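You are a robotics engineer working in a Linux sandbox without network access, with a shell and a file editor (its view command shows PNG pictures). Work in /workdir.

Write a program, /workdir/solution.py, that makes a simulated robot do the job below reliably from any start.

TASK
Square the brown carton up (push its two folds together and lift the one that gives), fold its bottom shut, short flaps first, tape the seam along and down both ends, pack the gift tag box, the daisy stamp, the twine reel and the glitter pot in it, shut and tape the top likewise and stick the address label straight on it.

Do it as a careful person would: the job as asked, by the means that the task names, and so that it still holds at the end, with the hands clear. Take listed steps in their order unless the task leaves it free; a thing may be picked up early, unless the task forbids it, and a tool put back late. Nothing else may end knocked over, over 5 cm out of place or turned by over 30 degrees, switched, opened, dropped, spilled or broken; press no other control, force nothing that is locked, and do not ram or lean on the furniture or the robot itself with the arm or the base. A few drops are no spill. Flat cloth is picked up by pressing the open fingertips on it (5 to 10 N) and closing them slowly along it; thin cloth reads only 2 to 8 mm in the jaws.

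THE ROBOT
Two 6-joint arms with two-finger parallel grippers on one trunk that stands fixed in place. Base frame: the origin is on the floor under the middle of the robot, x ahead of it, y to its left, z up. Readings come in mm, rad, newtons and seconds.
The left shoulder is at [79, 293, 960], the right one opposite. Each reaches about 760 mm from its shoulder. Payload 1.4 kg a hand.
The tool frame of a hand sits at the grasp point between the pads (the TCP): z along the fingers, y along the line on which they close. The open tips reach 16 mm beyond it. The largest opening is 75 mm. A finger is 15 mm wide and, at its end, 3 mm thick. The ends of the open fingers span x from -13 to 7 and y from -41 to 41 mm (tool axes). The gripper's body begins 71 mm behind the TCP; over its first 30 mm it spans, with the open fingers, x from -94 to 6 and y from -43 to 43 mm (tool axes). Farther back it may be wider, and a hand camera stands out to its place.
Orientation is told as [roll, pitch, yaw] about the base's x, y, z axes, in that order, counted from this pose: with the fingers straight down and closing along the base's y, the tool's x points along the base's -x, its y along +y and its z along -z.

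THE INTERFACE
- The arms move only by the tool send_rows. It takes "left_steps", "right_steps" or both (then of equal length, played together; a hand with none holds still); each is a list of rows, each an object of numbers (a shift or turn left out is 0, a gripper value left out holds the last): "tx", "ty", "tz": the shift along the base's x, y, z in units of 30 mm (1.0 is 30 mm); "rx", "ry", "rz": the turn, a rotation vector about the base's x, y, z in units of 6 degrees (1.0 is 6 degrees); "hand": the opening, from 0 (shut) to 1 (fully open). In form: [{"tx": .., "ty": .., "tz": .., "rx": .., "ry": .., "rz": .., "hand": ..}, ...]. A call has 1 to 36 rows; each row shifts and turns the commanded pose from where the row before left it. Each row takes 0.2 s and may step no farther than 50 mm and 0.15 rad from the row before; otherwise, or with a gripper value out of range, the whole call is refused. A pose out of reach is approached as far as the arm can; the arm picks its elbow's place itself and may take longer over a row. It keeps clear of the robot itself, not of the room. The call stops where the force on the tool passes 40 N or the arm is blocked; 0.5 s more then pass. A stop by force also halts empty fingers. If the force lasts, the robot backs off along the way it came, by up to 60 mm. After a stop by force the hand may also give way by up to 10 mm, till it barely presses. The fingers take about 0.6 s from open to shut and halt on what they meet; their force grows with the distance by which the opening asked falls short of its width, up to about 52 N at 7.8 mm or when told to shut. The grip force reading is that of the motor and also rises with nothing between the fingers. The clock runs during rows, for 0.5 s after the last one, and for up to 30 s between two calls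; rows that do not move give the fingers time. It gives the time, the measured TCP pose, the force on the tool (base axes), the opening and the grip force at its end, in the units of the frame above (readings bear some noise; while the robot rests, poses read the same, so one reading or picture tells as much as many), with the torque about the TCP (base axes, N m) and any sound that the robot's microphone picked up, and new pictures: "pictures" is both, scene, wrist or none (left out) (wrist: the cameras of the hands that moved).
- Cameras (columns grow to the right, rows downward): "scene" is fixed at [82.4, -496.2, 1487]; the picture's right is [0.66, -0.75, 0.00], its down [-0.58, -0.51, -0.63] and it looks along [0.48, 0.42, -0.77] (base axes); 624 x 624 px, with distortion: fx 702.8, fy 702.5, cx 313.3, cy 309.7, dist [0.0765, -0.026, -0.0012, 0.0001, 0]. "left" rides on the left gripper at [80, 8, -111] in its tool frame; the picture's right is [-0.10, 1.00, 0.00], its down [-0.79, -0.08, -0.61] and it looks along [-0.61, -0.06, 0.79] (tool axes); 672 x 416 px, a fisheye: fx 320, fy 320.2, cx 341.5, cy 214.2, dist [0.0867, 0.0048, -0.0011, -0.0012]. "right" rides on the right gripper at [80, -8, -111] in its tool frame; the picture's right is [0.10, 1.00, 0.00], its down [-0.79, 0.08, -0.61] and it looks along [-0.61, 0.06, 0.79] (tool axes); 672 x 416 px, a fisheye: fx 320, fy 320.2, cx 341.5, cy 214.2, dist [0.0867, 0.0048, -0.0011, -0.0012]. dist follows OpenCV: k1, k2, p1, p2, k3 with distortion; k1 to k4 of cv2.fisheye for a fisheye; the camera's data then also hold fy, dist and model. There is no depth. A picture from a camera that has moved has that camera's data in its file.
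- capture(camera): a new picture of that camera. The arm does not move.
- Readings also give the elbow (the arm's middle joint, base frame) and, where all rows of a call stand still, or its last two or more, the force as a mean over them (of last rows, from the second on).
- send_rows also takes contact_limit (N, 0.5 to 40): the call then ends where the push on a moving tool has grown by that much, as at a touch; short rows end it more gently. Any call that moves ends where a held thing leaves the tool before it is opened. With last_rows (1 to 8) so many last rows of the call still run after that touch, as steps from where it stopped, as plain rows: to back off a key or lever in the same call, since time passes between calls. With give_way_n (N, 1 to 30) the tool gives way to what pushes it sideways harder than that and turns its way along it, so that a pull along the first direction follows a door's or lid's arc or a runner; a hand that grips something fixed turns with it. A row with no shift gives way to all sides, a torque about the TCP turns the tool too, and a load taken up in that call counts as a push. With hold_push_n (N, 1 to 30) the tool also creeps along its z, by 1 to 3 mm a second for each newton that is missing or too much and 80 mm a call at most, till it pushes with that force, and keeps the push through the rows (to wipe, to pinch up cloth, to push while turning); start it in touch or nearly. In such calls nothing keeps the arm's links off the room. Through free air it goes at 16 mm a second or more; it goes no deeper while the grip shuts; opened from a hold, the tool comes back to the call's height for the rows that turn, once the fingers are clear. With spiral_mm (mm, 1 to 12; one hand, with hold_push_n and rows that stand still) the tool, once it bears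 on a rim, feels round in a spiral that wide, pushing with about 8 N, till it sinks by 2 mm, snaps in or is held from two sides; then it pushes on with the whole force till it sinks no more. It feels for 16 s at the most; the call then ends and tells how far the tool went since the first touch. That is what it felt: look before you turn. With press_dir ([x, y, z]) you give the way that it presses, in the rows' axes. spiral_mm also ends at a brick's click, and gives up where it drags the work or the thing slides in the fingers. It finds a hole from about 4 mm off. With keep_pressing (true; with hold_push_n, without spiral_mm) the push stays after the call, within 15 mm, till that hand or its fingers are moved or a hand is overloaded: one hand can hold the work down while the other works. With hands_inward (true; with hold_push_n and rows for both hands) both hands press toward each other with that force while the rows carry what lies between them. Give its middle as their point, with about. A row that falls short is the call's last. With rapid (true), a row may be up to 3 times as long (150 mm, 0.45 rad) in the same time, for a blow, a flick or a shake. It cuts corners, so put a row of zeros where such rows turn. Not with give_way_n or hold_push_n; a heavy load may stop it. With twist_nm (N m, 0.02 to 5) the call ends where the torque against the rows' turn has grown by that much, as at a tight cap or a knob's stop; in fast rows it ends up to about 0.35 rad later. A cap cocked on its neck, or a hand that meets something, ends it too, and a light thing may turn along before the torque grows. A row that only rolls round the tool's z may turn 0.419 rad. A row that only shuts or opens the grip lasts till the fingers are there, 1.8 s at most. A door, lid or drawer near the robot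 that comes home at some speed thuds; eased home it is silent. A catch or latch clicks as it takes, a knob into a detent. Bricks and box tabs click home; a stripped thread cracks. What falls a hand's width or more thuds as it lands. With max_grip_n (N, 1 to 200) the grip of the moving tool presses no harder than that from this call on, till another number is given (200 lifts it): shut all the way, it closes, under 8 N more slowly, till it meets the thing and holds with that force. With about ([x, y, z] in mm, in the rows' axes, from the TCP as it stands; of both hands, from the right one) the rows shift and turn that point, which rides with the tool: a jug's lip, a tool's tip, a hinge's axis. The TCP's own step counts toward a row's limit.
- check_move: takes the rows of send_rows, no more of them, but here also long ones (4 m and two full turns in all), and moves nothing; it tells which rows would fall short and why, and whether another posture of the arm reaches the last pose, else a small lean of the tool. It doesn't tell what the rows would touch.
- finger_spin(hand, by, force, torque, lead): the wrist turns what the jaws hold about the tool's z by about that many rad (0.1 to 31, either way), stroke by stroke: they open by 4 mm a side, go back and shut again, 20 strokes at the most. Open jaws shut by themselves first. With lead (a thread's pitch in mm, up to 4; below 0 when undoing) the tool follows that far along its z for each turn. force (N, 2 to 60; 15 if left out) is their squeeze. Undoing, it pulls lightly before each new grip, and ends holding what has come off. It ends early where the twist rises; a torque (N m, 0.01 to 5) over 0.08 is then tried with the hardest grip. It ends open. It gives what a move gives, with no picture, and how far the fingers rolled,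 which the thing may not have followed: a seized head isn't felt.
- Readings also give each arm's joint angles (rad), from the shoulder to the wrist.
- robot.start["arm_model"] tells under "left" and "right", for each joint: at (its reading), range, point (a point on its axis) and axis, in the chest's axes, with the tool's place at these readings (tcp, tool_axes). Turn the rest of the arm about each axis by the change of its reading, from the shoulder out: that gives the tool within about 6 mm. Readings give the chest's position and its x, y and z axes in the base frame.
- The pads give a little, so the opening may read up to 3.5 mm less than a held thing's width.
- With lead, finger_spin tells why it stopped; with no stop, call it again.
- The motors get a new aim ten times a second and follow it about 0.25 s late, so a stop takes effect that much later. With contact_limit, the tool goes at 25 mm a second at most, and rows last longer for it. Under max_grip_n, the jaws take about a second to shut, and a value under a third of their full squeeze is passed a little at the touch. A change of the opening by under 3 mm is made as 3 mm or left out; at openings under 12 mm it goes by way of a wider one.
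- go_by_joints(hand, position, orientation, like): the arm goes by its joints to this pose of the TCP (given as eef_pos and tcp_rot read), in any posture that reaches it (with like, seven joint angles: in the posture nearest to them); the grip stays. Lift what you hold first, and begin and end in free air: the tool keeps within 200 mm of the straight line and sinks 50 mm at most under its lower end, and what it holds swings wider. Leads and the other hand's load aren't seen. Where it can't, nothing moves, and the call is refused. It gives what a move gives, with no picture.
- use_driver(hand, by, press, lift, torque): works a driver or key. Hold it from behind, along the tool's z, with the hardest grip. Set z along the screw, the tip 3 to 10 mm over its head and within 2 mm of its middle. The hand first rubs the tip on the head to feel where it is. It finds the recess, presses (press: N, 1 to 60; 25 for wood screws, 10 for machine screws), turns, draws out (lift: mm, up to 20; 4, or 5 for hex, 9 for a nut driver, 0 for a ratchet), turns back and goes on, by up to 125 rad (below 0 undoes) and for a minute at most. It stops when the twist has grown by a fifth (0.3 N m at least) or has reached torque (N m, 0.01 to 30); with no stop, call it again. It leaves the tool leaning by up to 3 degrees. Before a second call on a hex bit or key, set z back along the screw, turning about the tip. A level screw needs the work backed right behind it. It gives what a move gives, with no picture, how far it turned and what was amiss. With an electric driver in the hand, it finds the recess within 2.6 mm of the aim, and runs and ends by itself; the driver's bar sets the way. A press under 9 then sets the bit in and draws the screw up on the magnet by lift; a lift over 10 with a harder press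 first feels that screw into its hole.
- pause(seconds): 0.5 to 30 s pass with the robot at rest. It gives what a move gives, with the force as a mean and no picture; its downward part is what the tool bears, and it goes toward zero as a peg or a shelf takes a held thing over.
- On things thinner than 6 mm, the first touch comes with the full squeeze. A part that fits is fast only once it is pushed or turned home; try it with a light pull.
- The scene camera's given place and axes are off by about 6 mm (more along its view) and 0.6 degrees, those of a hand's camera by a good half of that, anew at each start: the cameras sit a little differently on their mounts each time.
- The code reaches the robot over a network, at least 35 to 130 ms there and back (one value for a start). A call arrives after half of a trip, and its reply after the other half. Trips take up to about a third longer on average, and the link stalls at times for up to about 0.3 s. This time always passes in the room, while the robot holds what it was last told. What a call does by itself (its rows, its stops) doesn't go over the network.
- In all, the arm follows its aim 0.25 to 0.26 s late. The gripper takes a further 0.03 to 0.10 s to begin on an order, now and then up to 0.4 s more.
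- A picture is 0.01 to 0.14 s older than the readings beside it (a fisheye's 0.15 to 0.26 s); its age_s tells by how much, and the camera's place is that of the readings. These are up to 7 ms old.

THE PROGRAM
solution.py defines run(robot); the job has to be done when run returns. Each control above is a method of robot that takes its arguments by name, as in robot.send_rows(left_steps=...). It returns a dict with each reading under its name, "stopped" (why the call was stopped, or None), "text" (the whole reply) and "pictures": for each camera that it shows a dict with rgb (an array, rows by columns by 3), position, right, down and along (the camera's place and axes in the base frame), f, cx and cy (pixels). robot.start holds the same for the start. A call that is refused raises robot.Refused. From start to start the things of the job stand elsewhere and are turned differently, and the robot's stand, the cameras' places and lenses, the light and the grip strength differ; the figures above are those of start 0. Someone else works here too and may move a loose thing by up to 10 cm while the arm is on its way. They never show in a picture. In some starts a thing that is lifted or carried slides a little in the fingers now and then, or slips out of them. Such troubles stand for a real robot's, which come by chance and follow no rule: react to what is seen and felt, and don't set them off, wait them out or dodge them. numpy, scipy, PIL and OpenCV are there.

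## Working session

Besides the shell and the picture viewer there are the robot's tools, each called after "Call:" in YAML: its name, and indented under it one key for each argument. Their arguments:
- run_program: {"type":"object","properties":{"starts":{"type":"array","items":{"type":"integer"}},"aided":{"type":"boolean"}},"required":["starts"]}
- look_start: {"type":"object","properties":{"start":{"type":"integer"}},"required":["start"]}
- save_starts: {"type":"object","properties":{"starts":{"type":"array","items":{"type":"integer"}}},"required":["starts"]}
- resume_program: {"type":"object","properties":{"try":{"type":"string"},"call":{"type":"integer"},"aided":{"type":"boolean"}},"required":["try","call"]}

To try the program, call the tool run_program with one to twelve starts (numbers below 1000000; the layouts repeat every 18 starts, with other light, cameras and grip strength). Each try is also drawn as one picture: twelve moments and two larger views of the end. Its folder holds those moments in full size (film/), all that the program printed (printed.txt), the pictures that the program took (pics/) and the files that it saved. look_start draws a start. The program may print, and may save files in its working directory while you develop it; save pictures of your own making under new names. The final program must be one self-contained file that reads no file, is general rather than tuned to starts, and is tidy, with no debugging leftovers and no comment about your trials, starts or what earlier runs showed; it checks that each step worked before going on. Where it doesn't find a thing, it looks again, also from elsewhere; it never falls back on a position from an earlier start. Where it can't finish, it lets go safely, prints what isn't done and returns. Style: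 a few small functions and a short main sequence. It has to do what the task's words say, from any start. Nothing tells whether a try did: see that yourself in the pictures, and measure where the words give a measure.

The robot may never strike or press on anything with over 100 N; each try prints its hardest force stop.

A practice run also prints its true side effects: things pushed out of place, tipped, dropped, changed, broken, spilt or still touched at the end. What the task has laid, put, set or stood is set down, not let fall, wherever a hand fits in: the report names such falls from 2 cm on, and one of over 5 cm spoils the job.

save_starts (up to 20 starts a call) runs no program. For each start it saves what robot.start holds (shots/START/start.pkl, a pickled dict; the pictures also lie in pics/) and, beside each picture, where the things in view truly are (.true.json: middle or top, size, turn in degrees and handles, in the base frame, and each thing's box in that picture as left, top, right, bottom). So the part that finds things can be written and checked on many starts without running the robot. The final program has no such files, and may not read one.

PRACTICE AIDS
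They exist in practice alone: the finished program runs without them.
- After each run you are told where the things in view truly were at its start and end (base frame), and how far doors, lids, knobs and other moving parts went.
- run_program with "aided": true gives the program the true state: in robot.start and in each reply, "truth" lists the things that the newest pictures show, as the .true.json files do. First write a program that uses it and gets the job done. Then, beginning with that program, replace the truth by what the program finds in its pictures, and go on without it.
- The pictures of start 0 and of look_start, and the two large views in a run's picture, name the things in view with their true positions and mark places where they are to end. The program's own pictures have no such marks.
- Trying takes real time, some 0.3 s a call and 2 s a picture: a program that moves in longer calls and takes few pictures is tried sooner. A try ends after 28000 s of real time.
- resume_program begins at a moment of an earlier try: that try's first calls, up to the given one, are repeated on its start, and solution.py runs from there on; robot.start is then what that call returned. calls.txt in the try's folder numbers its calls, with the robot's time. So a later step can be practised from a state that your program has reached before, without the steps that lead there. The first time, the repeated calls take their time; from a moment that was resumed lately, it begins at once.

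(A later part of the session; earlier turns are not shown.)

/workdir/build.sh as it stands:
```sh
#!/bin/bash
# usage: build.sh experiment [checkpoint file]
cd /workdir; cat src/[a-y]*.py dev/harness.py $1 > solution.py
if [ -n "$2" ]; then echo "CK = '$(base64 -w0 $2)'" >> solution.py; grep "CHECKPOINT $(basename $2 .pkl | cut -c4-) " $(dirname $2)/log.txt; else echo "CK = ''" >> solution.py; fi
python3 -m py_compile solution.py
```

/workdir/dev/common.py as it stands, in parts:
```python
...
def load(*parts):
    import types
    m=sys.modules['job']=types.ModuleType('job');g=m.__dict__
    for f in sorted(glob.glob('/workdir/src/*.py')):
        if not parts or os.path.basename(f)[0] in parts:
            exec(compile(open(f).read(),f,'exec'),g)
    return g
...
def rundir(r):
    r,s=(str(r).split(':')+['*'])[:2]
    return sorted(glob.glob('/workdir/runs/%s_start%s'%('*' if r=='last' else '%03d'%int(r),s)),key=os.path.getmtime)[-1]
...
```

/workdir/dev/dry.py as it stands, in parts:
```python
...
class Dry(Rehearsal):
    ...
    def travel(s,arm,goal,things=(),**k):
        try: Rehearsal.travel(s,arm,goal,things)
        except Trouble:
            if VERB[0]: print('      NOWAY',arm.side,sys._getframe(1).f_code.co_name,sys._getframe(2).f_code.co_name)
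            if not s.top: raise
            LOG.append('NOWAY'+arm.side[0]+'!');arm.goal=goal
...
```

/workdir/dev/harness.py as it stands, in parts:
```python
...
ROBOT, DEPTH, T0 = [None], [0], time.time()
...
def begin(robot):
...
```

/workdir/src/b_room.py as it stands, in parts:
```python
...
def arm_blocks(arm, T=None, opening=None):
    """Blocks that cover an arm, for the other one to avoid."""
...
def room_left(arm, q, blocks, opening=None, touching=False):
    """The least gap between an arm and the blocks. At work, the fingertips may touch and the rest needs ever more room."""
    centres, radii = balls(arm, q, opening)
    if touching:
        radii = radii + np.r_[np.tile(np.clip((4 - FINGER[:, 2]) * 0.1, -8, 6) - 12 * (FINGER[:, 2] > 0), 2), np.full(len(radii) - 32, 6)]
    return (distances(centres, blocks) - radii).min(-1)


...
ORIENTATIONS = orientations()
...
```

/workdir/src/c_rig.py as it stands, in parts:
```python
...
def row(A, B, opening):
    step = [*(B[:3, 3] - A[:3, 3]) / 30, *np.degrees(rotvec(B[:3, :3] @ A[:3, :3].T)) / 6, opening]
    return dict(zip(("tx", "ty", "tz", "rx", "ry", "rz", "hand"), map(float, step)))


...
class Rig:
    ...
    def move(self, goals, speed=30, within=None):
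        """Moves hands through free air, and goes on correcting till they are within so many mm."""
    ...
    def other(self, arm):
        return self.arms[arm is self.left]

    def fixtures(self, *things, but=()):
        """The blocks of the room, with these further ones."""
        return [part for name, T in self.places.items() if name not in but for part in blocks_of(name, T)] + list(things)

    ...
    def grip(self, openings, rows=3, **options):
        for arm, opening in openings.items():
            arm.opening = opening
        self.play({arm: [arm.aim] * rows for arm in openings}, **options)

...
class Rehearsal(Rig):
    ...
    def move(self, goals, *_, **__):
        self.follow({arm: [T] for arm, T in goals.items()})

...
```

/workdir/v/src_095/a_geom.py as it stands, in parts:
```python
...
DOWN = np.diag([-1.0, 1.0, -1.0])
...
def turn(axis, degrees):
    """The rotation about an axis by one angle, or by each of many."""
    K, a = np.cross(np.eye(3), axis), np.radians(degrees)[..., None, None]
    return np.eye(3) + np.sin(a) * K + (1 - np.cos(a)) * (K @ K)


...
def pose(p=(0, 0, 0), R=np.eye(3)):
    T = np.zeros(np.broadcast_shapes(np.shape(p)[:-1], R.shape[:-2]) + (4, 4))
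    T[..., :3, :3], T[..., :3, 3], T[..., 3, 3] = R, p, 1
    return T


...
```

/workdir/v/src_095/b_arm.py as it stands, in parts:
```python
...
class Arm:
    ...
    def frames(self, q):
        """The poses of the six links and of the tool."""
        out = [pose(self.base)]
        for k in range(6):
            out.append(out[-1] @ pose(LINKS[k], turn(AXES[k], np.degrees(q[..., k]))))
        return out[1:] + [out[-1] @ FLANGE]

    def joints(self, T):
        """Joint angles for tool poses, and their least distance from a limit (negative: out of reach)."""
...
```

```bash
cd /workdir; cat src/g_gun.py src/h_pack.py src/i_label.py
```

```text
# ---------------------------------------------------------------- the tape gun

ROLLER, ROLL = vec(142, -48, 0), vec(37, 12, 0)
GUN = vec(*[[x, -16, 0, 19] for x in range(-140, -20, 25)], *[[37 + 28 * np.cos(a), 12 + 28 * np.sin(a), 0, 32] for a in np.arange(7) * 0.9],
          [100, 0, 0, 27], [120, -30, 14, 14], [120, -30, -14, 14], [142, -48, 14, 13], [142, -48, -14, 13])


def gun_grip(at, lean, side):
    """The hand's pose on the handle, in the gun's frame: leaning toward the roll, the camera on the roll's side or not."""
    return pose((at, -16, -6), facing(turn(Y, -lean) @ -Z, side * X))


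WORK_GRIP = gun_grip(-42, 0, 1)


def gun_on_seam(y, z, degrees):
    """The gun's pose in the carton's frame, with its roller at y, z and its nose pointing at an angle from the seam."""
    nose = turn(X, degrees) @ Y
    R = np.column_stack([nose, np.cross(nose, X), -X])
    return pose(vec(0, y, z) - R @ ROLLER, R)


def hold_gun(arm, grip):
    """Tells the arm that it holds the gun by this grip."""
    arm.load, arm.grip, arm.taken_at = "gun", grip, arm.goal
    arm.held = np.column_stack([apply(inv(grip), GUN[:, :3]), GUN[:, 3]])
    arm.weight, arm.weight_at, arm.point = 4.0, apply(inv(grip), (25, 0, 0)), apply(inv(grip), ROLLER)


def gun_room(rig, guns):
    """How far the gun in these poses stays from other things, and its weight from the table's edge."""
    bodies = (guns[..., None, :, :] @ pose(GUN[:, :3]))[..., :3, 3]
    gaps = distances(bodies, rig.fixtures(*rig.carton.blocks(), but=("table", "gun"))) - GUN[:, 3]
    return np.minimum(gaps.min(-1), apply(inv(rig.mat), bodies)[..., 5:, 0].min(-1) - TABLE_EDGE - 5)


def gun_berths(rig):
    """Places for the lying gun from which the hand can take it for work, and what each costs."""
    grid = itertools.product(range(-230, 101, 15), range(-420, -139, 20), range(-135, 136, 15))
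    places = rig.mat @ np.array([flat_pose(*numbers, 29) for numbers in grid]) @ pose(-WORK_GRIP[:3, 3] * (1, 1, 0))
    places = places[gun_room(rig, places) > 12]
    marks = rate(rig.right, pose(vec(0, 60)[:, None] * Z) @ (places @ WORK_GRIP)[:, None], rig.fixtures(but=["gun"]), 0.7)
    inward = (inv(rig.mat) @ places[:, None] @ pose(GUN[:, :3]))[..., 1, 3].max(1) + MAT[1] + 30
    costs = np.array([gap(rig.places["gun"], place) @ (0.04, 0.04) for place in places]) + np.maximum(inward, 0) / 10 - np.minimum(marks, 4)
    order = np.argsort(costs + 999 * (marks < 1))[:min(120, (marks >= 1).sum())]
    rig.expect(len(order), "there is no place from which the tape gun can be taken")
    return places[order], costs[order]


def take_gun(rig, way_to):
    """Takes the gun by its handle, on a way that depends on its place. Returns that way."""
    arm = rig.right
    way = reach_for(rig, arm, "gun", way_to, 0.7)
    rig.move({arm: way[1]}, speed=15, within=1.5)
    rig.grip({arm: 0}, rows=6)
    note("gun width", arm.width)
    rig.expect(19 < arm.width < 26, "the fingers missed the tape gun's handle")
    hold_gun(arm, inv(rig.places.pop("gun")) @ way[1])
    return way


def swing_gun(rig, places, costs):
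    """Takes the lying gun with the camera behind it, and slides it to the best of these places."""
    arm = rig.right
    grips = np.array([gun_grip(at, lean, -1) for at in (-70, -95, -120) for lean in range(0, 61, 15)])

    def way_to(start):
        guns = np.array([slide(start, place, (0, 0, 0, 0.33, 0.67, 1, 1, 1)) for place in places])
        paths = pose(vec(60, 0, 8, 8, 8, 8, 0, 50)[:, None] * Z) @ guns[:, None] @ grips[:, None]
        tight = 5 * np.maximum(8 - gun_room(rig, guns[:, 3:6]).min(1), 0)
        return rig.choose(arm, paths.reshape(-1, 8, 4, 4), rig.carton.blocks(), 0.7, ((costs + tight)[:, None] - grips[:, 0, 3] / 10).ravel(), ["gun"])

    way = take_gun(rig, way_to)
    rig.go({arm: way[2:-1]}, speed=10)
    rig.move({arm: way[-2]}, speed=6, within=8)
    set_free(rig, arm, 0.7)


def plan_work_grip(rig, place):
    return best(rig.right, pose(vec([60, 0])[..., None] * Z) @ place @ WORK_GRIP, rig.fixtures(*rig.carton.blocks(), but=["gun"]), 0.7)


def lift_gun(rig):
    take_gun(rig, lambda place: rig.adopt(rig.right, *plan_work_grip(rig, place)))
    rig.move({rig.right: pose(30 * Z) @ rig.right.goal}, speed=10)


def back_wall(rig):
    """Sets the left hand's open fingertips against the left end."""
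    arm, carton = rig.left, rig.carton
    leans, yaws, sides = vec(*itertools.product(range(35, 96, 5), (0, -8, 8), (1, -1))).T
    axes = carton.T[:3, :3] @ turn(X, -leans) @ turn(Y, yaws) @ turn(Z, 90 - 90 * sides) @ facing(-Z, Y)
    paths = touch(apply(carton.T, [(0, HALF[1] + out, TOP - 22) for out in (25, 1)]), carton.T[:3, 1], axes[:, None])[0]
    plan = rig.choose(arm, paths, carton.blocks() + arm_blocks(rig.right), 1, np.abs(leans - 80) / 4 + np.abs(yaws) / 2)
    rig.grip({arm: 1})
    approach(rig, {arm: plan}, 3)
    rig.move({arm: plan[1]}, speed=10, within=2)


def hold_seam(rig):
    """Closes both long flaps with the left hand's fingers, drawing them together toward the seam."""
    arm, carton = rig.left, rig.carton
    lean, y = vec(*itertools.product(range(10, 61, 5), (50, 75))).T
    axes = carton.T[:3, :3] @ turn(X, -lean) @ facing(-Z, Y)
    paths = touch(apply(carton.T, y[:, None, None] * Y + (TOP + vec(72, 35, 15, 0))[:, None] * Z), Z, axes[:, None])[0]
    shut = carton.moved()
    shut.folds.update({(kind, side, 1): 90 for kind, side in PANELS})
    plan = rig.choose(arm, paths, shut.blocks() + arm_blocks(rig.right), 1, weakness(arm, paths[:, -1], 14) + y / 25)
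    rig.travel(arm, plan[0], within=2)
    for T, press, opening in zip([*plan[1:], plan[-1]], (2, 5, 7, 11), (1, 0.7, 0.4, 0.3)):
        arm.opening = opening
        rig.work({arm: [(T, -press * Z)]}, most=3)
    carton.folds = shut.folds


def steady(rig, stops, press):
    """Presses the left hand's fingertips on the taped top, clear of the gun's further way."""
    guns = rig.carton.T @ np.array([gun_on_seam(*stop[:3]) for stop in stops[::2]])
    things = [part for T in guns for part in blocks_of("gun", T) + arm_blocks(rig.right, T @ WORK_GRIP, 0.3)]
    press_top(rig, rig.left, vec(*[(x, y, x / 9) for x in (0, 20, 40, 60) for y in (-60, -30, 0, 30, 60)]), press, things)


def roll(rig, stops, backing=0.0, press=0.0, speed=6):
    """Takes the roller through stops (y, z, the nose's angle, push along y, push along z). The left hand may back the carton and press on it."""
    (left, right), carton = rig.arms, rig.carton
    pushes = vec(*[(0, *stop[3:]) for stop in stops]) @ carton.T[:3, :3].T
    paths = {right: list(zip(rig.choose(right, carton.T @ np.array([[gun_on_seam(*stop[:3]) for stop in stops]]) @ WORK_GRIP, [], 0.3), pushes))}
    if backing:
        paths[left] = [(left.goal, -backing * push * (1, 1, 0) - press * Z) for push in pushes]
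    rig.work(paths, speed, within=4, most=3, helper=left)
    gunlog(rig)


def tape(rig):
    """Runs the gun up the right end, along the seam and down the left end, and cuts the tape there."""
    (left, right), carton = rig.arms, rig.carton
    end, top, low = HALF[1] + 12, TOP + 11, TOP - 48
    rig.travel(right, carton.T @ gun_on_seam(-end - 45, low, 268) @ WORK_GRIP, speed=25)
    back_wall(rig)
    rig.move({right: carton.T @ gun_on_seam(-end - 10, low, 268) @ WORK_GRIP}, speed=10, within=2)
    roll(rig, [(-end, low, 268, 0, 0), (-end, low, 268, 7, 0), (-end, TOP - 16, 264, 7, 0), (-end, TOP - 14, 264, 0, 0)], 1)
    snap(rig, "wall")
    rig.move({left: pose(25 * carton.T[:3, 1]) @ left.goal}, speed=15)
    glance(rig)
    hold_seam(rig)
    roll(rig, [(-end - 2, TOP + 5, 260, 0, 0), (-end + 8, top + 3, 258, 0, 0), (-98, top, 256, 0, -3), (-95, top, 256, 0, -11)])
    snap(rig, "corner")
    lift_off(rig, left)
    roll(rig, [(y, top, 243 - y / 8, 0.5, -11) for y in (-55, -10, 35, 80)], speed=10)
    snap(rig, "along")
    glance(rig)
    stops = [(80, top, 233, 0, -11), (96, top, 230, 0.5, -9), (104, top, 229, 0.5, -2), (end + 3, top - 3, 228, 0.5, 0), (end + 4, TOP - 14, 226, 0, -0.5),
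             (end, TOP - 16, 225, -6, 0), (end, low, 224, -6, -0.5), (end, low, 240, -5, 0), (end, low, 255, -3, 0), (end + 30, low + 10, 255, 0, 0)]
    steady(rig, stops, 25)
    roll(rig, stops[1:5])
    roll(rig, stops[5:7], 0.5, 25)
    snap(rig, "down")
    rig.sounds = ""
    roll(rig, stops[7:9], 0.5, 25)
    note("sounds", rig.sounds)
    roll(rig, stops[9:], 0.5, 25)
    snap(rig, "cut")
    lift_off(rig, left)


# ---------------------------------------------------------------- the goods

# Name: width, height, whether it is round, and its place on the carton's floor.
GOODS = {"gift tag box": (45, 28, False, (41, 26)), "daisy stamp": (36, 25, False, (-17, 34)),
         "twine reel": (44, 34, True, (-16, -35)), "glitter pot": (40, 34, True, (40, -37))}
PAD, FLOOR = vec(-3, 0, 7), -45.5


def item_grip(name, lean):
    """The hand's pose on a thing, in the thing's frame, leaning so that the camera rises."""
    R = turn(Y, lean) @ DOWN
    return pose((GOODS[name][1] - 8) * Z - R @ PAD, R)


def wide_open(name):
    return (GOODS[name][0] + 24) / 75


def plan_stowing(rig, arm, name):
    """How to lean the hand on a thing, and its way down into the carton, which is hardly longer than the hand."""
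    carton, (width, _, _, (x, y)) = rig.carton, GOODS[name]
    options = vec(*itertools.product(range(5, 31, 5), (90, -90), (-10, -5, 0, 5, 10), range(-12, 21, 4), (3, 7)))
    lean, side, yaw, tilt, drop = options.T[..., None]
    shares, heights = vec(0, 0.4, 1, 1, 1), vec(160, 110, 70, 35, 0) + drop + width / 2 * np.abs(np.sin(np.radians(tilt)))
    places = pose(vec(0, y, FLOOR) + x * shares[:, None] * X + heights[..., None] * Z, turn(Y, -tilt * shares - 8 * (1 - shares)) @ turn(Z, side + yaw))
    paths = carton.T @ places @ item_grip(name, lean)
    inside = [part for other, T in rig.packed.items() for part in blocks_of(other, carton.T @ T)]
    marks = rate(arm, paths, rig.fixtures(*carton.blocks(), *inside), (width + 4) / 75, touching=False)
    k = np.argmax(np.where(marks > 0, marks - drop[:, 0] / 12, marks - 9))
    note("stow", name, options[k])
    return lean[k, 0], rig.adopt(arm, 0, marks[k] + 1, paths[k])


def grips_on(name, place, lean):
    """All ways down to a grip on a thing that stands in this place."""
    grips = place @ pose(R=turn(Z, np.arange(0, 360, 15 if GOODS[name][2] else 180))) @ item_grip(name, np.reshape(lean, (-1, 1)))
    return pose(vec(50, 0)[:, None] * Z) @ grips.reshape(-1, 1, 4, 4)


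def plan_pick(rig, arm, name, place, lean):
    return best(arm, grips_on(name, place, lean), rig.fixtures(*rig.carton.blocks(), but=[name]), wide_open(name))


def pick(rig, arm, name, lean):
    way = reach_for(rig, arm, name, lambda place: rig.adopt(arm, *plan_pick(rig, arm, name, place, lean)), wide_open(name))
    rig.move({arm: way[1]}, speed=12, within=1.5)
    rig.grip({arm: 0}, rows=7, max_grip_n=20)
    note("width", name, arm.width)
    rig.expect(abs(arm.width + 1 - GOODS[name][0]) < 4, f"the fingers missed the {name}")
    arm.load, arm.grip, arm.taken_at, arm.held = name, inv(rig.places.pop(name)) @ way[1], way[1], vec([*PAD[:2], 14, 30])
    rig.move({arm: way[0]}, speed=12)


def carry(rig, arm, way):
    """Takes the thing in a hand to the start of a way, and down it."""
    rig.travel(arm, way[0], speed=30, within=2)
    for T in way[1:]:
        rig.move({arm: T}, speed=10, within=2)
    rig.expect(abs(arm.width + 1 - GOODS[arm.load][0]) < 4, f"the {arm.load} has slipped")


def pass_on(rig, arm, name, lean):
    """The other hand sets a thing down on the mat where this one can take it with this lean."""
    giver, leans = rig.other(arm), vec(-30, -15, 0, 15)
    room = rig.fixtures(*rig.carton.blocks(), but=[name])
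    spots = np.array([rig.mat @ flat_pose(x, y, yaw, 0) for x in range(-165, 61, 25) for y in range(-10, 191, 25) for yaw in range(0, 360, 30)])
    spots = spots[distances(spots[:, :3, 3] + 15 * Z, rig.fixtures(*rig.carton.blocks(), but=[name, "table"])) > 55]
    takes = rate(arm, np.array([grips_on(name, spot, lean)[0] for spot in spots]), room, wide_open(name))
    takes = takes.reshape(-1, 2, 6).max(1).repeat(2, 0).ravel()
    lays = pose(vec(50, 2)[:, None] * Z) @ (spots @ item_grip(name, leans[:, None]))[:, :, None]
    firsts = vec(*[plan_pick(rig, giver, name, rig.places[name], each)[1] for each in leans])
    marks = np.minimum(np.minimum(rate(giver, lays.reshape(-1, 2, 4, 4), room, wide_open(name)).reshape(len(leans), -1), takes), firsts[:, None])
    i, j = np.unravel_index(marks.argmax(), marks.shape)
    way = rig.adopt(giver, 0, marks[i, j], lays[i, j])
    rig.rest(arm)
    pick(rig, giver, name, leans[i])
    carry(rig, giver, way)
    set_free(rig, giver, wide_open(name))


def pack(rig, arm, name):
    lean, way = plan_stowing(rig, arm, name)
    if plan_pick(rig, arm, name, rig.places[name], lean)[1] < 0.5:
        pass_on(rig, arm, name, lean)
    rig.rest(rig.other(arm))
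    pick(rig, arm, name, lean)
    carry(rig, arm, way)
    snap(rig, "down")
    arm.unload()
    rig.grip({arm: (GOODS[name][0] + 7) / 75}, max_grip_n=200)
    rig.packed[name] = pose((*GOODS[name][3], FLOOR), turn(Z, 90))
    rig.go({arm: way[-2::-1]}, speed=12)


# ---------------------------------------------------------------- the label

LABEL, PINCHED = vec(57, 38), 13
LABEL_PLACE = pose((31, 0, TOP), turn(Z, -90))


def label_ways(frames, tips, dips):
    """Paths of the fingertips through points of a label's frames, jaws above and below it, and what each costs."""
    options = vec(*itertools.product(dips, (0, -15, 15), (1, -1)))
    axes = np.array([turn(Y, dip) @ turn(Z, yaw) @ facing(X, side * Y) for dip, yaw, side in options])
    return frames @ tip_at(tips, axes[:, None]), options[:, 0] / 6 + np.abs(options[:, 1]) / 8


def plan_label(rig):
    """The left hand's way to peel the label off its feeder, and its way to lay it on the far half of the top, far end first."""
    arm, end = rig.left, (PINCHED - LABEL[0]) * X
    things = rig.fixtures(*rig.carton.blocks(), but=["label"])
    arc = LABEL[0] * X + turn(Y, vec(50, 50, 35, 20, 10, 3, 3)) @ (end - (LABEL[0] - 2) * X) + vec([0, 0, 20], *[[0, 0, 0]] * 5, [-45, 0, 12])
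    takes = label_ways(rig.places["feeder"], end + vec([-35, 0, 0], [0, 0, 0], [-5, 0, 35], [-15, 0, 90]), range(10, 56, 5))
    lays = label_ways(rig.carton.T @ LABEL_PLACE, arc, range(25, 66, 5))
    pairs = [[best(arm, paths[k::6], things, opening, costs[k::6]) for (paths, costs), opening in ((takes, 0.35), (lays, 0.1))] for k in range(6)]
    return [rig.adopt(arm, *plan) for plan in max(pairs, key=lambda pair: pair[0][0] + pair[1][0])]


def lay_label(rig):
    left = rig.left
    rig.grip({left: 0.35})
    for _ in range(3):
        place = rig.places["label"] = rig.places["feeder"]
        take, lay = plan_label(rig)
        rig.travel(left, take[0], within=1.5)
        if not find(rig, "feeder") or within(place, rig.places["feeder"], 5, 4):
            break
    snap(rig, "label", left)
    rig.move({left: take[1]}, speed=8, within=1.5)
    rig.grip({left: 0}, rows=6)
    note("label width", left.width)
    del rig.places["label"]
    rig.go({left: take[2:]}, speed=6)
    left.held = vec([0, 0, 50, 40], [0, 0, 90, 45])
    rig.travel(left, lay[0], speed=25, within=2)
    left.unload()
    snap(rig, "over")
    rig.go({left: lay[1:-1]}, speed=6)
    press_top(rig, rig.right, vec([LABEL_PLACE[0, 3], -10, 0]), 8, arm_blocks(left))
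    rig.grip({left: 0.12})
    rig.move({left: lay[-1]}, speed=5)
    for arm in rig.arms:
        lift_off(rig, arm)


def smooth_down(rig, place):
    """Presses the fingertips on the label all over, place by place."""
    spots = vec(*[(x * (1 if y else -1), y, 0) for y in (-26, 0, 26) for x in np.linspace(48, -48, 7)])
    axes = ORIENTATIONS[touch(Z, Z, ORIENTATIONS)[1] > 0.3]
    paths = touch(apply(place, spots), Z, axes[:, None])[0]
    arm, plan = rig.either({arm: best(arm, paths, rig.around(arm), 0, 8 * axes[:, 2, 2]) for arm in rig.arms})
    rig.grip({arm: 0})
    rig.travel(arm, pose(12 * Z) @ plan[0], within=2)
    rig.go({arm: [goal for T in plan for goal in (pose(9 * Z) @ T, pose(9 * Z) @ T, T, *[(T, -9 * Z)] * 3, T, pose(9 * Z) @ T)]}, speed=20)
    lift_off(rig, arm)
```

```bash
cd /workdir; grep -n "stand" runs/096_start9/trace.txt | cut -c1-420 | head -30; cat dev/ck.py; cat dev/d1.py; cat dev/ed.py
```

```text
109:109 t=174.9 capture [('camera', 'scene')] stand/erect/locate/look stopped=None  
110:110 t=193.7 send_rows [('left_steps', 19)] stand/stand_up/rest/travel stopped=None L [269.0, 372.9, 1036.2] F[0.9, -1.4, -2.5] w0.0 
111:111 t=195.3 send_rows [('right_steps', 3)] stand/stand_up/pinch/grip stopped=None R [370.0, -463.6, 856.3] F[0.0, 0.8, -1.2] w60.0 
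112:112 t=206.7 send_rows [('right_steps', 36)] stand/stand_up/pinch/approach/travel stopped=None R [205.9, -151.6, 1050.6] F[-0.3, -2.9, 2.0] w60.0 
113:113 t=209.1 send_rows [('right_steps', 21)] stand/stand_up/pinch/approach/travel stopped=None R [244.9, -190.3, 914.0] F[1.2, -0.9, 2.2] w60.0 right hand out of reach, approached as far as the arm can: row 9 (row 9: the arm would meet the robot's body; short by 7.0 mm and 0.052 rad)
114:114 t=210.0 send_rows [('right_steps', 11)] stand/stand_up/pinch/approach/travel/move stopped=None R [244.9, -190.3, 913.9] F[0.1, -1.2, 1.9] w60.0 right hand out of reach, approached as far as the arm can: row 1 (row 1: the arm would meet the robot's body; short by 7.0 mm and 0.105 rad)
115:115 t=210.9 send_rows [('right_steps', 11)] stand/stand_up/pinch/approach/travel/move stopped=None R [244.8, -190.3, 913.9] F[0.1, -1.3, 1.9] w60.0 right hand out of reach, approached as far as the arm can: row 1 (row 1: the arm would meet the robot's body; short by 6.0 mm and 0.105 rad)
116:116 t=211.8 send_rows [('right_steps', 11)] stand/stand_up/pinch/approach/travel/move stopped=None R [244.8, -190.3, 913.8] F[1.3, -1.3, 2.2] w60.0 right hand out of reach, approached as far as the arm can: row 1 (row 1: the arm would meet the robot's body; short by 7.0 mm and 0.105 rad)
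117:117 t=212.7 send_rows [('right_steps', 11)] stand/stand_up/pinch/approach/travel/move stopped=None R [244.7, -190.3, 913.8] F[1.7, -0.9, 2.0] w60.0 right hand out of reach, approached as far as the arm can: row 1 (row 1: the arm would meet the robot's body; short by 6.0 mm and 0.105 rad)
118:118 t=212.7 capture [('camera', 'scene')] stand/stand_up/pinch/approach/look stopped=None  
119:119 t=219.1 send_rows [('right_steps', 24)] stand/stand_up/pinch stopped=None R [301.1, -261.5, 870.4] F[-0.9, 0.2, -3.5] w60.0 
120:120 t=221.3 send_rows [('right_steps', 5)] stand/stand_up/pinch/grip stopped=None R [302.0, -261.2, 871.4] F[0.0, 0.8, -1.0] w0.0 
128:128 t=235.9 capture [('camera', 'scene')] stand/erect/locate/look stopped=None  
129:129 t=235.9 capture [('camera', 'scene')] stand/erect/locate/look stopped=None  
137:137 t=254.7 capture [('camera', 'scene')] stand/erect/locate/look stopped=None  
138:138 t=254.7 capture [('camera', 'scene')] stand/erect/locate/look stopped=None  
from dry import *
def from_ck(run,k):
    n,real=pickle.load(open(rundir(run)+f'/ck_{k}.pkl','rb'))
    rig=Dry.__new__(Dry);vars(rig).update(vars(real));rig.robot=None;rig.top=True;rig.worst=99
    return rig
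if __name__=='__main__':
    rig=from_ck(sys.argv[1],sys.argv[2]);VERB[0]=len(sys.argv)>4
    print('carton',fmt(rig.carton.T),'gun',fmt(rig.places['gun']),'leaflet',fmt(inv(rig.mat)@rig.places['leaflet']))
    try:
        for words,f in STEPS[int(sys.argv[2]):int(sys.argv[3])+1]: LOG.append('|'+f.__name__);f(rig)
    except Trouble as e: print(e)
    print(' '.join(LOG))
from dry import *
def job(rig,s):
    first,last=int(os.environ.get('FROM',2)),int(os.environ.get('TO',99))
    if first>2: vars(rig).update(pickle.load(open(f'/tmp/dry_{s}_{first}.pkl','rb')))
    for k,(words,fn) in enumerate(STEPS):
        if first<=k<=last:
            pickle.dump(vars(rig),open(f'/tmp/dry_{s}_{k}.pkl','wb'))
            LOG.append(f'|{k}{fn.__name__}');t=time.time()
            if VERB[0]: print('  ',words)
            fn(rig)
            LOG.append(fmt(inv(rig.mat)@rig.places['gun'] if 'gun' in fn.__name__ else rig.carton.T)*(k in(4,6,7,9,10,11,12))+('t%.0f'%(time.time()-t))*(time.time()-t>20))
    pickle.dump(vars(rig),open(f'/tmp/dry_{s}_{last+1}.pkl','wb'))
main(job)
def sub(f,a,b,n=1):
    f='/workdir/src/'+f if '/' not in f else f
    s=open(f).read(); assert s.count(a)==n,(f,a,s.count(a)); open(f,'w').write(s.replace(a,b))
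def fn(f,name,new):
    "replace a top-level function or a method"
    import re
    f='/workdir/src/'+f; s=open(f).read()
    m=re.search(r'^( *)def %s\(.*?(?=\n+^\1(?:def |class |@)|\n+^[^\s]|\n*\Z)'%name,s,re.S|re.M); assert m,name
    open(f,'w').write(s[:m.start()]+new.strip('\n')+s[m.end():])
```

```bash
cd /workdir; ls runs/096_start9 runs/096_start9/pics | head -60; grep -h "robot's body" runs/0[5-9]*/trace.txt | cut -c1-330 | awk '{print $5,$6,$7,$8,$9,$10,$11,$12}' | sort | uniq -c | sort -rn | head -30; grep -l "robot's body" runs/*/trace.txt | wc -l
```

```text
runs/096_start9:
calls.txt
ck_0.pkl
ck_1.pkl
ck_2.pkl
ck_3.pkl
film
film.png
log.txt
pics
printed.txt
solution.py
trace.txt
truth.pkl
v_0060_find_gun.pkl
v_0061_find_feeder.pkl
v_0062_find_tray.pkl
v_0063_find_box.pkl
v_0064_find_stamp.pkl
v_0065_find_reel.pkl
v_0066_find_pot.pkl
v_0067_carton.pkl
v_0091_carton.pkl
v_0108_carton.pkl
v_0109_carton.pkl
v_0121_trouble.pkl
v_0130_trouble.pkl
v_0139_trouble.pkl

runs/096_start9/pics:
000_left.json
000_left.png
000_right.json
000_right.png
000_scene.json
000_scene.png
002_scene.json
002_scene.png
004_left.json
004_left.png
008_left.json
008_left.png
011_left.json
011_left.png
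015_left.json
015_left.png
018_left.json
018_left.png
022_left.json
022_left.png
025_left.json
025_left.png
029_left.json
029_left.png
032_left.json
032_left.png
036_right.json
036_right.png
039_right.json
039_right.png
      1 21)] stand/stand_up/pinch/approach/travel stopped=None R [244.9, -190.3, 914.0] F[1.2,
      1 11)] stand/stand_up/pinch/approach/travel/move stopped=None R [244.9, -190.3, 913.9] F[0.1,
      1 11)] stand/stand_up/pinch/approach/travel/move stopped=None R [244.8, -190.3, 913.9] F[0.1,
      1 11)] stand/stand_up/pinch/approach/travel/move stopped=None R [244.8, -190.3, 913.8] F[1.3,
      1 11)] stand/stand_up/pinch/approach/travel/move stopped=None R [244.7, -190.3, 913.8] F[1.7,
2
```

```bash
cd /workdir; grep -h "out of reach" runs/0[7-9]*/trace.txt | sed 's/.*out of reach//' | sed 's/[0-9.]\+/N/g' | sort | uniq -c | sort -rn | head; grep -l "out of reach" runs/0[7-9]*/trace.txt
```

```text
     16 , approached as far as the arm can: row N (row N: the arm would meet the other arm; short by N mm and N rad)
      5 , approached as far as the arm can: row N (row N: the arm would meet the robot's body; short by N mm and N rad)
      3 , approached as far as the arm can: row N (row N: the arm would meet the other arm; short by N mm and N rad) | stops so far: N
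      2 , approached as far as the arm can: row N (row N: the arm can't take that pose from this posture; short by N mm and N rad)
runs/077_start16/trace.txt
runs/089_start16/trace.txt
runs/093_start16/trace.txt
runs/093_start3/trace.txt
runs/094_start11/trace.txt
runs/094_start16/trace.txt
runs/095_start1/trace.txt
runs/095_start11/trace.txt
runs/095_start15/trace.txt
runs/095_start16/trace.txt
runs/096_start1/trace.txt
runs/096_start10/trace.txt
runs/096_start11/trace.txt
runs/096_start15/trace.txt
runs/096_start9/trace.txt
```

```bash
cd /workdir; grep "out of reach" runs/09[3-6]*/trace.txt | cut -c1-400 | sed 's/out of reach, approached as far as the arm can//' | grep -v start9/; ls runs/096_start9/film; cat dev/dry.py
```

```text
runs/093_start16/trace.txt:26 t=31.6 send_rows [('left_steps', 9)] calibrate/move stopped=None L [422.6, -134.2, 926.1] F[-2.4, 7.3, -1.0] w75.1 left hand : row 3 (row 3: the arm would meet the other arm; short by 7.0 mm and 0.105 rad)
runs/093_start3/trace.txt:152 t=255.0 send_rows [('right_steps', 1)] square_up/square/pinch/approach/travel/move stopped=None R [477.4, -132.6, 1032.7] F[-1.1, -1.1, -1.6] w37.2 right hand : row 1 (row 1: the arm would meet the other arm; short by 6.0 mm and 0.017 rad) | stops so far: 1
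runs/093_start3/trace.txt:153 t=255.8 send_rows [('right_steps', 1)] square_up/square/pinch/approach/travel/move stopped=None R [477.5, -132.3, 1032.6] F[-2.2, -3.2, -1.4] w37.2 right hand : row 1 (row 1: the arm would meet the other arm; short by 6.0 mm and 0.017 rad) | stops so far: 1
runs/093_start3/trace.txt:154 t=256.6 send_rows [('right_steps', 1)] square_up/square/pinch/approach/travel/move stopped=None R [477.5, -132.3, 1032.6] F[-1.3, -2.9, -1.5] w37.2 right hand : row 1 (row 1: the arm would meet the other arm; short by 5.0 mm and 0.017 rad) | stops so far: 1
runs/094_start11/trace.txt:8 t=9.3 send_rows [('left_steps', 10)] calibrate/move stopped=None L [323.4, -177.7, 932.2] F[-2.0, 6.1, -2.4] w74.9 left hand : row 10 (row 10: the arm would meet the other arm; short by 11.0 mm and 0.052 rad)
runs/094_start16/trace.txt:26 t=31.5 send_rows [('left_steps', 9)] calibrate/move stopped=None L [421.5, -133.6, 925.5] F[-0.5, 3.4, 0.1] w75.1 left hand : row 3 (row 3: the arm would meet the other arm; short by 7.0 mm and 0.105 rad)
runs/095_start1/trace.txt:26 t=29.1 send_rows [('left_steps', 9)] calibrate/move stopped=None L [405.2, -111.0, 913.5] F[-2.7, 8.1, -0.7] w75.0 left hand : row 6 (row 6: the arm would meet the other arm; short by 6.0 mm and 0.105 rad)
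runs/095_start11/trace.txt:8 t=9.3 send_rows [('left_steps', 10)] calibrate/move stopped=None L [324.2, -177.1, 932.8] F[-1.9, 5.9, -2.4] w74.9 left hand : row 10 (row 10: the arm would meet the other arm; short by 11.0 mm and 0.052 rad)
runs/095_start11/trace.txt:126 t=209.6 send_rows [('left_steps', 3)] stand/stand_up/release/grip stopped=None L [484.9, -96.7, 990.7] F[3.0, -1.6, 0.6] w44.8 left hand : row 1 (row 1: the arm can't take that pose from this posture; short by 0.0 mm and 0.07 rad)
runs/095_start15/trace.txt:8 t=9.8 send_rows [('left_steps', 10)] calibrate/move stopped=None L [337.4, -188.7, 937.2] F[-2.1, 11.2, -2.6] w75.1 left hand : row 9 (row 9: the arm would meet the other arm; short by 7.0 mm and 0.035 rad)
runs/095_start16/trace.txt:26 t=31.6 send_rows [('left_steps', 9)] calibrate/move stopped=None L [422.2, -133.6, 925.7] F[-1.3, 3.8, -0.7] w75.1 left hand : row 3 (row 3: the arm would meet the other arm; short by 7.0 mm and 0.105 rad)
runs/096_start1/trace.txt:26 t=29.4 send_rows [('left_steps', 9)] calibrate/move stopped=None L [404.1, -109.4, 912.9] F[-1.7, 7.2, -0.4] w75.0 left hand : row 6 (row 6: the arm would meet the other arm; short by 6.0 mm and 0.105 rad)
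runs/096_start10/trace.txt:119 t=228.8 send_rows [('left_steps', 18)] square_up/square/pinch/approach/travel stopped=None L [367.0, 34.0, 1031.1] F[-0.2, 3.5, -0.1] w37.8 left hand : row 17 (row 17: the arm would meet the other arm; short by 15.0 mm and 0.035 rad)
runs/096_start10/trace.txt:120 t=229.7 send_rows [('left_steps', 1)] square_up/square/pinch/approach/travel/move stopped=None L [367.0, 34.0, 1031.1] F[-0.7, 4.1, -1.0] w37.8 left hand : row 1 (row 1: the arm would meet the other arm; short by 24.0 mm and 0.052 rad)
runs/096_start10/trace.txt:121 t=230.5 send_rows [('left_steps', 1)] square_up/square/pinch/approach/travel/move stopped=None L [367.0, 34.0, 1031.1] F[-1.0, 4.5, -0.9] w37.8 left hand : row 1 (row 1: the arm would meet the other arm; short by 23.0 mm and 0.052 rad)
runs/096_start10/trace.txt:122 t=231.4 send_rows [('left_steps', 1)] square_up/square/pinch/approach/travel/move stopped=None L [367.1, 33.9, 1031.2] F[-1.6, 4.2, -1.2] w37.8 left hand : row 1 (row 1: the arm would meet the other arm; short by 24.0 mm and 0.052 rad)
runs/096_start10/trace.txt:123 t=232.2 send_rows [('left_steps', 1)] square_up/square/pinch/approach/travel/move stopped=None L [367.1, 33.9, 1031.2] F[-1.1, 4.1, -1.3] w37.8 left hand : row 1 (row 1: the arm would meet the other arm; short by 23.0 mm and 0.052 rad)
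runs/096_start11/trace.txt:8 t=9.5 send_rows [('left_steps', 10)] calibrate/move stopped=None L [326.3, -178.0, 934.3] F[-0.9, 8.7, -1.2] w74.9 left hand : row 10 (row 10: the arm would meet the other arm; short by 13.0 mm and 0.07 rad)
runs/096_start15/trace.txt:8 t=10.2 send_rows [('left_steps', 10)] calibrate/move stopped=None L [302.9, -202.6, 934.1] F[-2.0, 9.0, -0.7] w75.1 left hand : row 10 (row 10: the arm would meet the other arm; short by 4.0 mm and 0.017 rad)
00_0s.png
01_21s.png
02_60s.png
03_86s.png
04_87s.png
05_88s.png
06_121s.png
07_142s.png
08_175s.png
09_213s.png
10_247s.png
11_273s.png
"""Kinematic rehearsal of the job's steps in all layouts."""
from common import *
import time,traceback
g=load();globals().update({k:v for k,v in g.items() if k[:2]!='__'})
LAY=pickle.load(open('/workdir/dev/layouts.pkl','rb'))
def true_layout(s):
    d=dict(LAY[s]);t=truth(s)
    mat=d['mat']
    off=vec(-10,-2,0)
    def P(n,z,dy=90):
        return flat_pose(*(vec(*t[n]['centre'])+off)[:2],heading(mat)+wrap(t[n]['yaw']+dy-heading(mat),180),z)
    if 'address label' in t: d['label']=P('address label',815)
    else: d['label']=mat@pose((80,310,75))
    if 'picking tray' in t: d['tray']=P('picking tray',740)
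    else: d['tray']=mat@pose((-100,320,0))
    return d
LOG=[];VERB=[False]
class Dry(Rehearsal):
    def adopt(s,arm,merit,mark,path):
        if s.top: LOG.append('%s%.0f'%(arm.side[0],mark)+'!'*int(mark<0))
        if VERB[0]: print('     ','' if s.top else '   (trial)',sys._getframe(1).f_code.co_name,sys._getframe(2).f_code.co_name,arm.side,'%.1f %.1f'%(merit,mark))
        return path if s.top else Rehearsal.adopt(s,arm,merit,mark,path)
    def expect(s,fact,words):
        if not fact and 'no place' in words: raise Trouble(words)
    def travel(s,arm,goal,things=(),**k):
        try: Rehearsal.travel(s,arm,goal,things)
        except Trouble:
            if VERB[0]: print('      NOWAY',arm.side,sys._getframe(1).f_code.co_name,sys._getframe(2).f_code.co_name)
            if not s.top: raise
            LOG.append('NOWAY'+arm.side[0]+'!');arm.goal=goal
def trial(rig,least):
    t=Dry(rig,least);t.top=False;return t
def note(*a):
    if a[0]=='rehearsed': LOG.append('<%s:%s>'%(a[2][0] if a[2] else '',a[3]))
    if a[0]=='strength' and sys._getframe(1).f_locals['rig'].top: LOG.append('S%d/%d'%a[1:])
g['note']=note;g['Rehearsal']=trial
for n in ('snap','brief','gunlog','located','noted'): g[n]=lambda *a,**k:None
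def setup(s):
    d=true_layout(s)
    rig=Dry.__new__(Dry);rig.robot=None;rig.top=True;rig.worst=99;rig.least=-2.5
    rig.left,rig.right=rig.arms=Arm('left'),Arm('right');rig.mat=mat=d['mat'];rig.scene_camera=pose(start(s)['pictures']['scene']['position']);rig.former=None;rig.packed={};rig.sounds=''
    for a in rig.arms: a.goal=a.aim=a.reading=pose((270,-a.sign*300,1010),turn(Y,-15)@DOWN);a.q=a.wanted=a.joints(a.goal)[0];a.width=40;a.force=np.zeros(3)
    rig.places={"table":mat,"room":mat,"trunk":np.eye(4),"leaflet":d['leaflet']@pose(-10*X,turn(Y,42)),"gun":d['gun'],"feeder":d['label'],"label":d['label'],"tray":d['tray']}
    rig.places.update({n:d['tray']@pose((x,y,4),turn(Z,90)) for n,(x,y) in zip(GOODS,((42,38),(-42,-42),(-42,42),(42,-47)))})
    rig.gun_home=d['gun'];rig.carton=lying(flat_pose(*d['flat'][:2,3],heading(d['flat'])),FLAT)
    rig.rest(*rig.arms)
    return rig
Arm.accept=lambda s:None
def fmt(T): return '(%.0f,%.0f,%.0f)'%(T[0,3],T[1,3],heading(T))
def main(job):
    ss=[int(x) for x in sys.argv[1].split(',')] if len(sys.argv)>1 and sys.argv[1]!='all' else range(18)
    VERB[0]=len(sys.argv)>2 and sys.argv[2]=='v'
    def one(s):
        LOG.clear();rig=setup(s);t=time.time()
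        try: job(rig,s)
        except Trouble as e: LOG.append('TROUBLE '+str(e))
        print(s,' '.join(LOG),'cpu%.0f'%(time.time()-t),flush=True)
    ss=list(ss)
    if len(ss)>1 and os.fork()==0:
        for s in ss[1::2]: one(s)
        os._exit(0)
    for s in (ss[::2] if len(ss)>1 else ss): one(s)
    if len(ss)>1: os.wait()
```

View /workdir/runs/096_start9/film/09_213s.png

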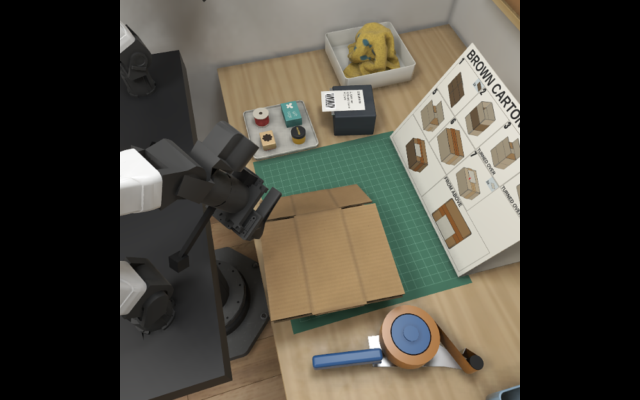

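```bash
cd /workdir; sed -n 110,116p runs/096_start9/calls.txt | cut -c1-600; cat dev/common.py; cd dev; cat > t1.py <<'E'
from dry import *
import glob
d=pickle.load(open(rundir('096:9')+'/v_0121_trouble.pkl','rb'))
print(d['arms'])
j=json.load(open(glob.glob(rundir('096:9')+'/pics/118*json')[0]));print(j)
E
python3 t1.py
```

```text
110 193.7 s send_rows
111 195.3 s send_rows
112 206.7 s send_rows
113 209.1 s send_rows
114 210.0 s send_rows
115 210.9 s send_rows
116 211.8 s send_rows
import sys,glob,pickle,json,os
sys.path.insert(0,'/workdir')
def load(*parts):
    import types
    m=sys.modules['job']=types.ModuleType('job');g=m.__dict__
    for f in sorted(glob.glob('/workdir/src/*.py')):
        if not parts or os.path.basename(f)[0] in parts:
            exec(compile(open(f).read(),f,'exec'),g)
    return g
import numpy as np,cv2
def start(s): return pickle.load(open(f'/workdir/shots/{s}/start.pkl','rb'))
def truth(s):
    seen={}
    for c in ['scene','left','right']:
        for t in json.load(open(f'/workdir/shots/{s}/pics/000_{c}.true.json'))['things']: seen[t['name']]=t
    return seen
def pic(path):
    d=json.load(open(path[:-4]+'.json')); d['rgb']=cv2.imread(path)[...,::-1].copy(); return d
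def save(name,im,f=1):
    if im.ndim==2: im=np.dstack([im]*3)
    if f!=1: im=cv2.resize(im,None,fx=f,fy=f,interpolation=cv2.INTER_CUBIC if f>1 else cv2.INTER_AREA)
    cv2.imwrite('/workdir/v/'+name+'.png',np.clip(im,0,255).astype(np.uint8)[...,::-1])
def grid(ims,cols):
    h=max(i.shape[0] for i in ims);w=max(i.shape[1] for i in ims)
    ims=[np.pad(i if i.ndim==3 else np.dstack([i]*3),((0,h-i.shape[0]),(0,w-i.shape[1]),(0,0))) for i in ims]
    while len(ims)%cols: ims.append(ims[0]*0)
    return np.vstack([np.hstack(ims[i:i+cols]) for i in range(0,len(ims),cols)])
np.set_printoptions(precision=2,suppress=True,linewidth=160)
def lastrun(): return sorted(glob.glob('/workdir/runs/*'),key=os.path.getmtime)[-1]
def snapview(View,run,k):
    d=lastrun() if run=='last' else '/workdir/runs/'+run
    s=pickle.load(open(sorted(glob.glob(d+'/s_*.pkl'))[k],'rb')); v=View.__new__(View); v.__dict__.update(s['view']); v.info=s; return v
def rundir(r):
    r,s=(str(r).split(':')+['*'])[:2]
    return sorted(glob.glob('/workdir/runs/%s_start%s'%('*' if r=='last' else '%03d'%int(r),s)),key=os.path.getmtime)[-1]
def loadview(g,f):
    s=pickle.load(open(f,'rb'));v=g['View'].__new__(g['View']);vars(v).update(s['view']);v.info=s
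    v.rgb=cv2.imdecode(v.rgb,1)[...,::-1].copy();v.clear=np.float32(cv2.imdecode(v.clear,0)/255);return v
{'left': (array([[  -0.88,   -0.34,    0.33,  263.58],
       [  -0.32,    0.94,    0.12,  373.09],
       [  -0.35,   -0.  ,   -0.94, 1031.17],
       [   0.  ,    0.  ,    0.  ,    1.  ]]), array([ 0.38, -0.38,  0.34,  1.2 , -0.06, -0.  ]), 0.0), 'right': (array([[  -0.21,   -0.57,    0.8 ,  308.09],
       [  -0.97,    0.04,   -0.23, -264.27],
       [   0.09,   -0.82,   -0.56,  865.55],
       [   0.  ,    0.  ,    0.  ,    1.  ]]), array([ 0.79, -0.18,  1.36, -0.26, -0.83, -0.85]), 0.0)}Traceback (most recent call last):
  File "/workdir/dev/t1.py", line 5, in <module>
    j=json.load(open(glob.glob(rundir('096:9')+'/pics/118*json')[0]));print(j)
                     ~~~~~~~~~~~~~~~~~~~~~~~~~~~~~~~~~~~~~~~~~~~^^^
IndexError: list index out of range
```

```bash
cd /workdir; grep CHECKP runs/095_start6/log.txt runs/095_start11/log.txt | cut -d: -f2-; ls -la --time-style=full-iso runs/095_start*/log.txt runs/095_start*/ck_0.pkl | awk '{print $7,$9}' | cut -c1-8,19-; grep -h "check_move" runs/0*/trace.txt | head -3; ls dev
```

```text
[0] CHECKPOINT 0 t 0 real 0 cpu 1
[56] CHECKPOINT 1 t 75.7 real 122 cpu 10
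[66] CHECKPOINT 2 t 82.4 real 140 cpu 12
[84] CHECKPOINT 3 t 126.1 real 209 cpu 18
[98] CHECKPOINT 4 t 160.5 real 257 cpu 21
[114] CHECKPOINT 5 t 209.7 real 372 cpu 44
[255] CHECKPOINT 6 t 474.0 real 781 cpu 71
[273] CHECKPOINT 7 t 509.2 real 822 cpu 74
[341] CHECKPOINT 8 t 634.4 real 1000 cpu 97
[442] CHECKPOINT 9 t 796.0 real 1259 cpu 108
[483] CHECKPOINT 10 t 873.9 real 1356 cpu 117
[672] CHECKPOINT 11 t 1273.0 real 1769 cpu 169
[757] CHECKPOINT 12 t 1422.6 real 1989 cpu 181
[824] CHECKPOINT 13 t 1558.5 real 2172 cpu 211
[914] CHECKPOINT 14 t 1710.3 real 2409 cpu 220
[962] CHECKPOINT 15 t 1865.2 real 2616 cpu 226
[975] CHECKPOINT 16 t 1894.3 real 2650 cpu 227
[0] CHECKPOINT 0 t 0 real 0 cpu 1
[56] CHECKPOINT 1 t 72.1 real 126 cpu 10
[66] CHECKPOINT 2 t 78.5 real 146 cpu 12
[114] CHECKPOINT 3 t 179.3 real 302 cpu 26
[129] CHECKPOINT 4 t 212.9 real 351 cpu 28
[146] CHECKPOINT 5 t 256.1 real 456 cpu 45
[272] CHECKPOINT 6 t 492.6 real 858 cpu 89
[298] CHECKPOINT 7 t 545.1 real 920 cpu 94
[371] CHECKPOINT 8 t 671.6 real 1097 cpu 118
[473] CHECKPOINT 9 t 838.4 real 1376 cpu 129
[515] CHECKPOINT 10 t 907.9 real 1465 cpu 134
[733] CHECKPOINT 11 t 1360.3 real 1939 cpu 193
[819] CHECKPOINT 12 t 1506.6 real 2169 cpu 208
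[890] CHECKPOINT 13 t 1632.2 real 2344 cpu 232
[983] CHECKPOINT 14 t 1788.5 real 2600 cpu 243
[1032] CHECKPOINT 15 t 1935.5 real 2811 cpu 248
[1050] CHECKPOINT 16 t 1968.9 real 2849 cpu 249
02:59:08 runs/095_start0/ck_0.pkl
03:16:40 runs/095_start0/log.txt
03:00:00 runs/095_start1/ck_0.pkl
03:07:39 runs/095_start1/log.txt
02:59:09 runs/095_start10/ck_0.pkl
03:27:56 runs/095_start10/log.txt
02:59:10 runs/095_start11/ck_0.pkl
03:46:39 runs/095_start11/log.txt
03:00:47 runs/095_start15/ck_0.pkl
03:06:11 runs/095_start15/log.txt
02:59:58 runs/095_start16/ck_0.pkl
03:29:14 runs/095_start16/log.txt
03:00:00 runs/095_start2/ck_0.pkl
03:16:22 runs/095_start2/log.txt
03:00:43 runs/095_start3/ck_0.pkl
03:07:25 runs/095_start3/log.txt
03:00:01 runs/095_start6/ck_0.pkl
03:44:10 runs/095_start6/log.txt
03:00:46 runs/095_start7/ck_0.pkl
03:06:05 runs/095_start7/log.txt
03:00:48 runs/095_start8/ck_0.pkl
03:05:21 runs/095_start8/log.txt
02:59:10 runs/095_start9/ck_0.pkl
03:06:47 runs/095_start9/log.txt
calres.pkl
calsets.pkl
ck.py
common.py
crops.py
d1.py
d2.py
d3.py
d4.py
dry.py
e1.py
e2.py
e3.py
e4.py
e5.py
e6.py
e7.py
e8.py
e_cal.py
ec.py
ed.py
ef.py
fake.py
guns.pkl
harness.py
harness_old.py
kfit.py
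layouts.pkl
mats.pkl
sc.py
sf.py
sheet.py
t1.py
t10.py
t11.py
t12.py
t13.py
t14.py
t15.py
t16.py
t17.py
t18.py
t19.py
t2.py
t20.py
t21.py
t22.py
t23.py
t3.py
t30.py
t31.py
t32.py
t33.py
t34.py
t35.py
t36.py
t37.py
t38.py
t4.py
t40.py
t41.py
t5.py
t50.py
t51.py
t52.py
t53.py
t54.py
t55.py
t56.py
t57.py
t6.py
t60.py
t61.py
t62.py
t63.py
t64.py
t7.py
t70.py
t71.py
t72.py
t73.py
t74.py
t75.py
t8.py
t9.py
tr.py
trace.txt
x.py
```

```bash
cd /workdir; cat > dev/x.py <<'E'
def run(robot):
    rig = begin(robot)
    rig.places = {"trunk": np.eye(4)}
    rng = np.random.default_rng(int(rig.left.reading[0, 3] * 100 + time.time()) % 1000)
    out = []
    def probe(arm, T):
        q0, q1 = arm.joints(arm.aim)[0], arm.joints(T)[0]
        qs = q0 + (q1 - q0) * (1 - np.linspace(1, 0, 37)[:, None] ** 1.5)
        P = arm.frames(qs)[-1]; P[0] = arm.aim
        r = rig.robot.check_move(**{arm.side + "_steps": [row(a, b, arm.opening) for a, b in zip(P, P[1:])]})
        o = rig.other(arm)
        out.append(dict(side=arm.side, qs=qs[1:], other=o.joints(o.aim)[0], text=r["text"], opening=arm.opening))
    def sample(arm, blocks, lo, hi, box, n):
        T = pose(rng.uniform(*box, (4000, 3)), ORIENTATIONS[rng.integers(len(ORIENTATIONS), size=4000)])
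        q, m = arm.joints(T)
        T, q = T[m > 0.08], q[m > 0.08]
        r = room_left(arm, q, blocks)
        return T[(r > lo) & (r < hi)][:n]
    rig.move({a: pose(a.base, turn(Z, -a.sign * 60)) @ pose((220, 0, 70), turn(Y, -20) @ DOWN) for a in rig.arms})
    rig.grip({a: 0.4 for a in rig.arms})
    for arm in rig.arms:
        home = arm.goal
        rig.move({arm: pose((330, -arm.sign * 250, 1030), turn(Y, -15) @ DOWN)})
        for T in sample(arm, rig.fixtures(), -40, 50, ((150, -400, 780), (400, 400, 1100)), 45):
            probe(arm, T)
        rig.move({arm: home})
    for arm in rig.arms:
        o = rig.other(arm)
        home = o.goal
        rig.move({arm: pose((300, -arm.sign * 400, 1050), turn(Y, -15) @ DOWN)})
        for k in range(3):
            T = sample(o, rig.fixtures(), 60, 999, ((350, -80, 930), (480, 80, 1000)), 1)[0]
            rig.travel(o, T)
            for T in sample(arm, arm_blocks(o), -30, 10, ((250, -300, 850), (560, 300, 1100)), 18):
                probe(arm, T)
        rig.travel(o, home)
        rig.move({arm: pose(arm.base, turn(Z, -arm.sign * 60)) @ pose((220, 0, 70), turn(Y, -20) @ DOWN)})
    pickle.dump(out, open('probes.pkl', 'wb'))
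    print(time.strftime('%T', time.gmtime(T0)), time.strftime('%T', time.gmtime()))
E
./build.sh dev/x.py
```

```text
(no output)
```

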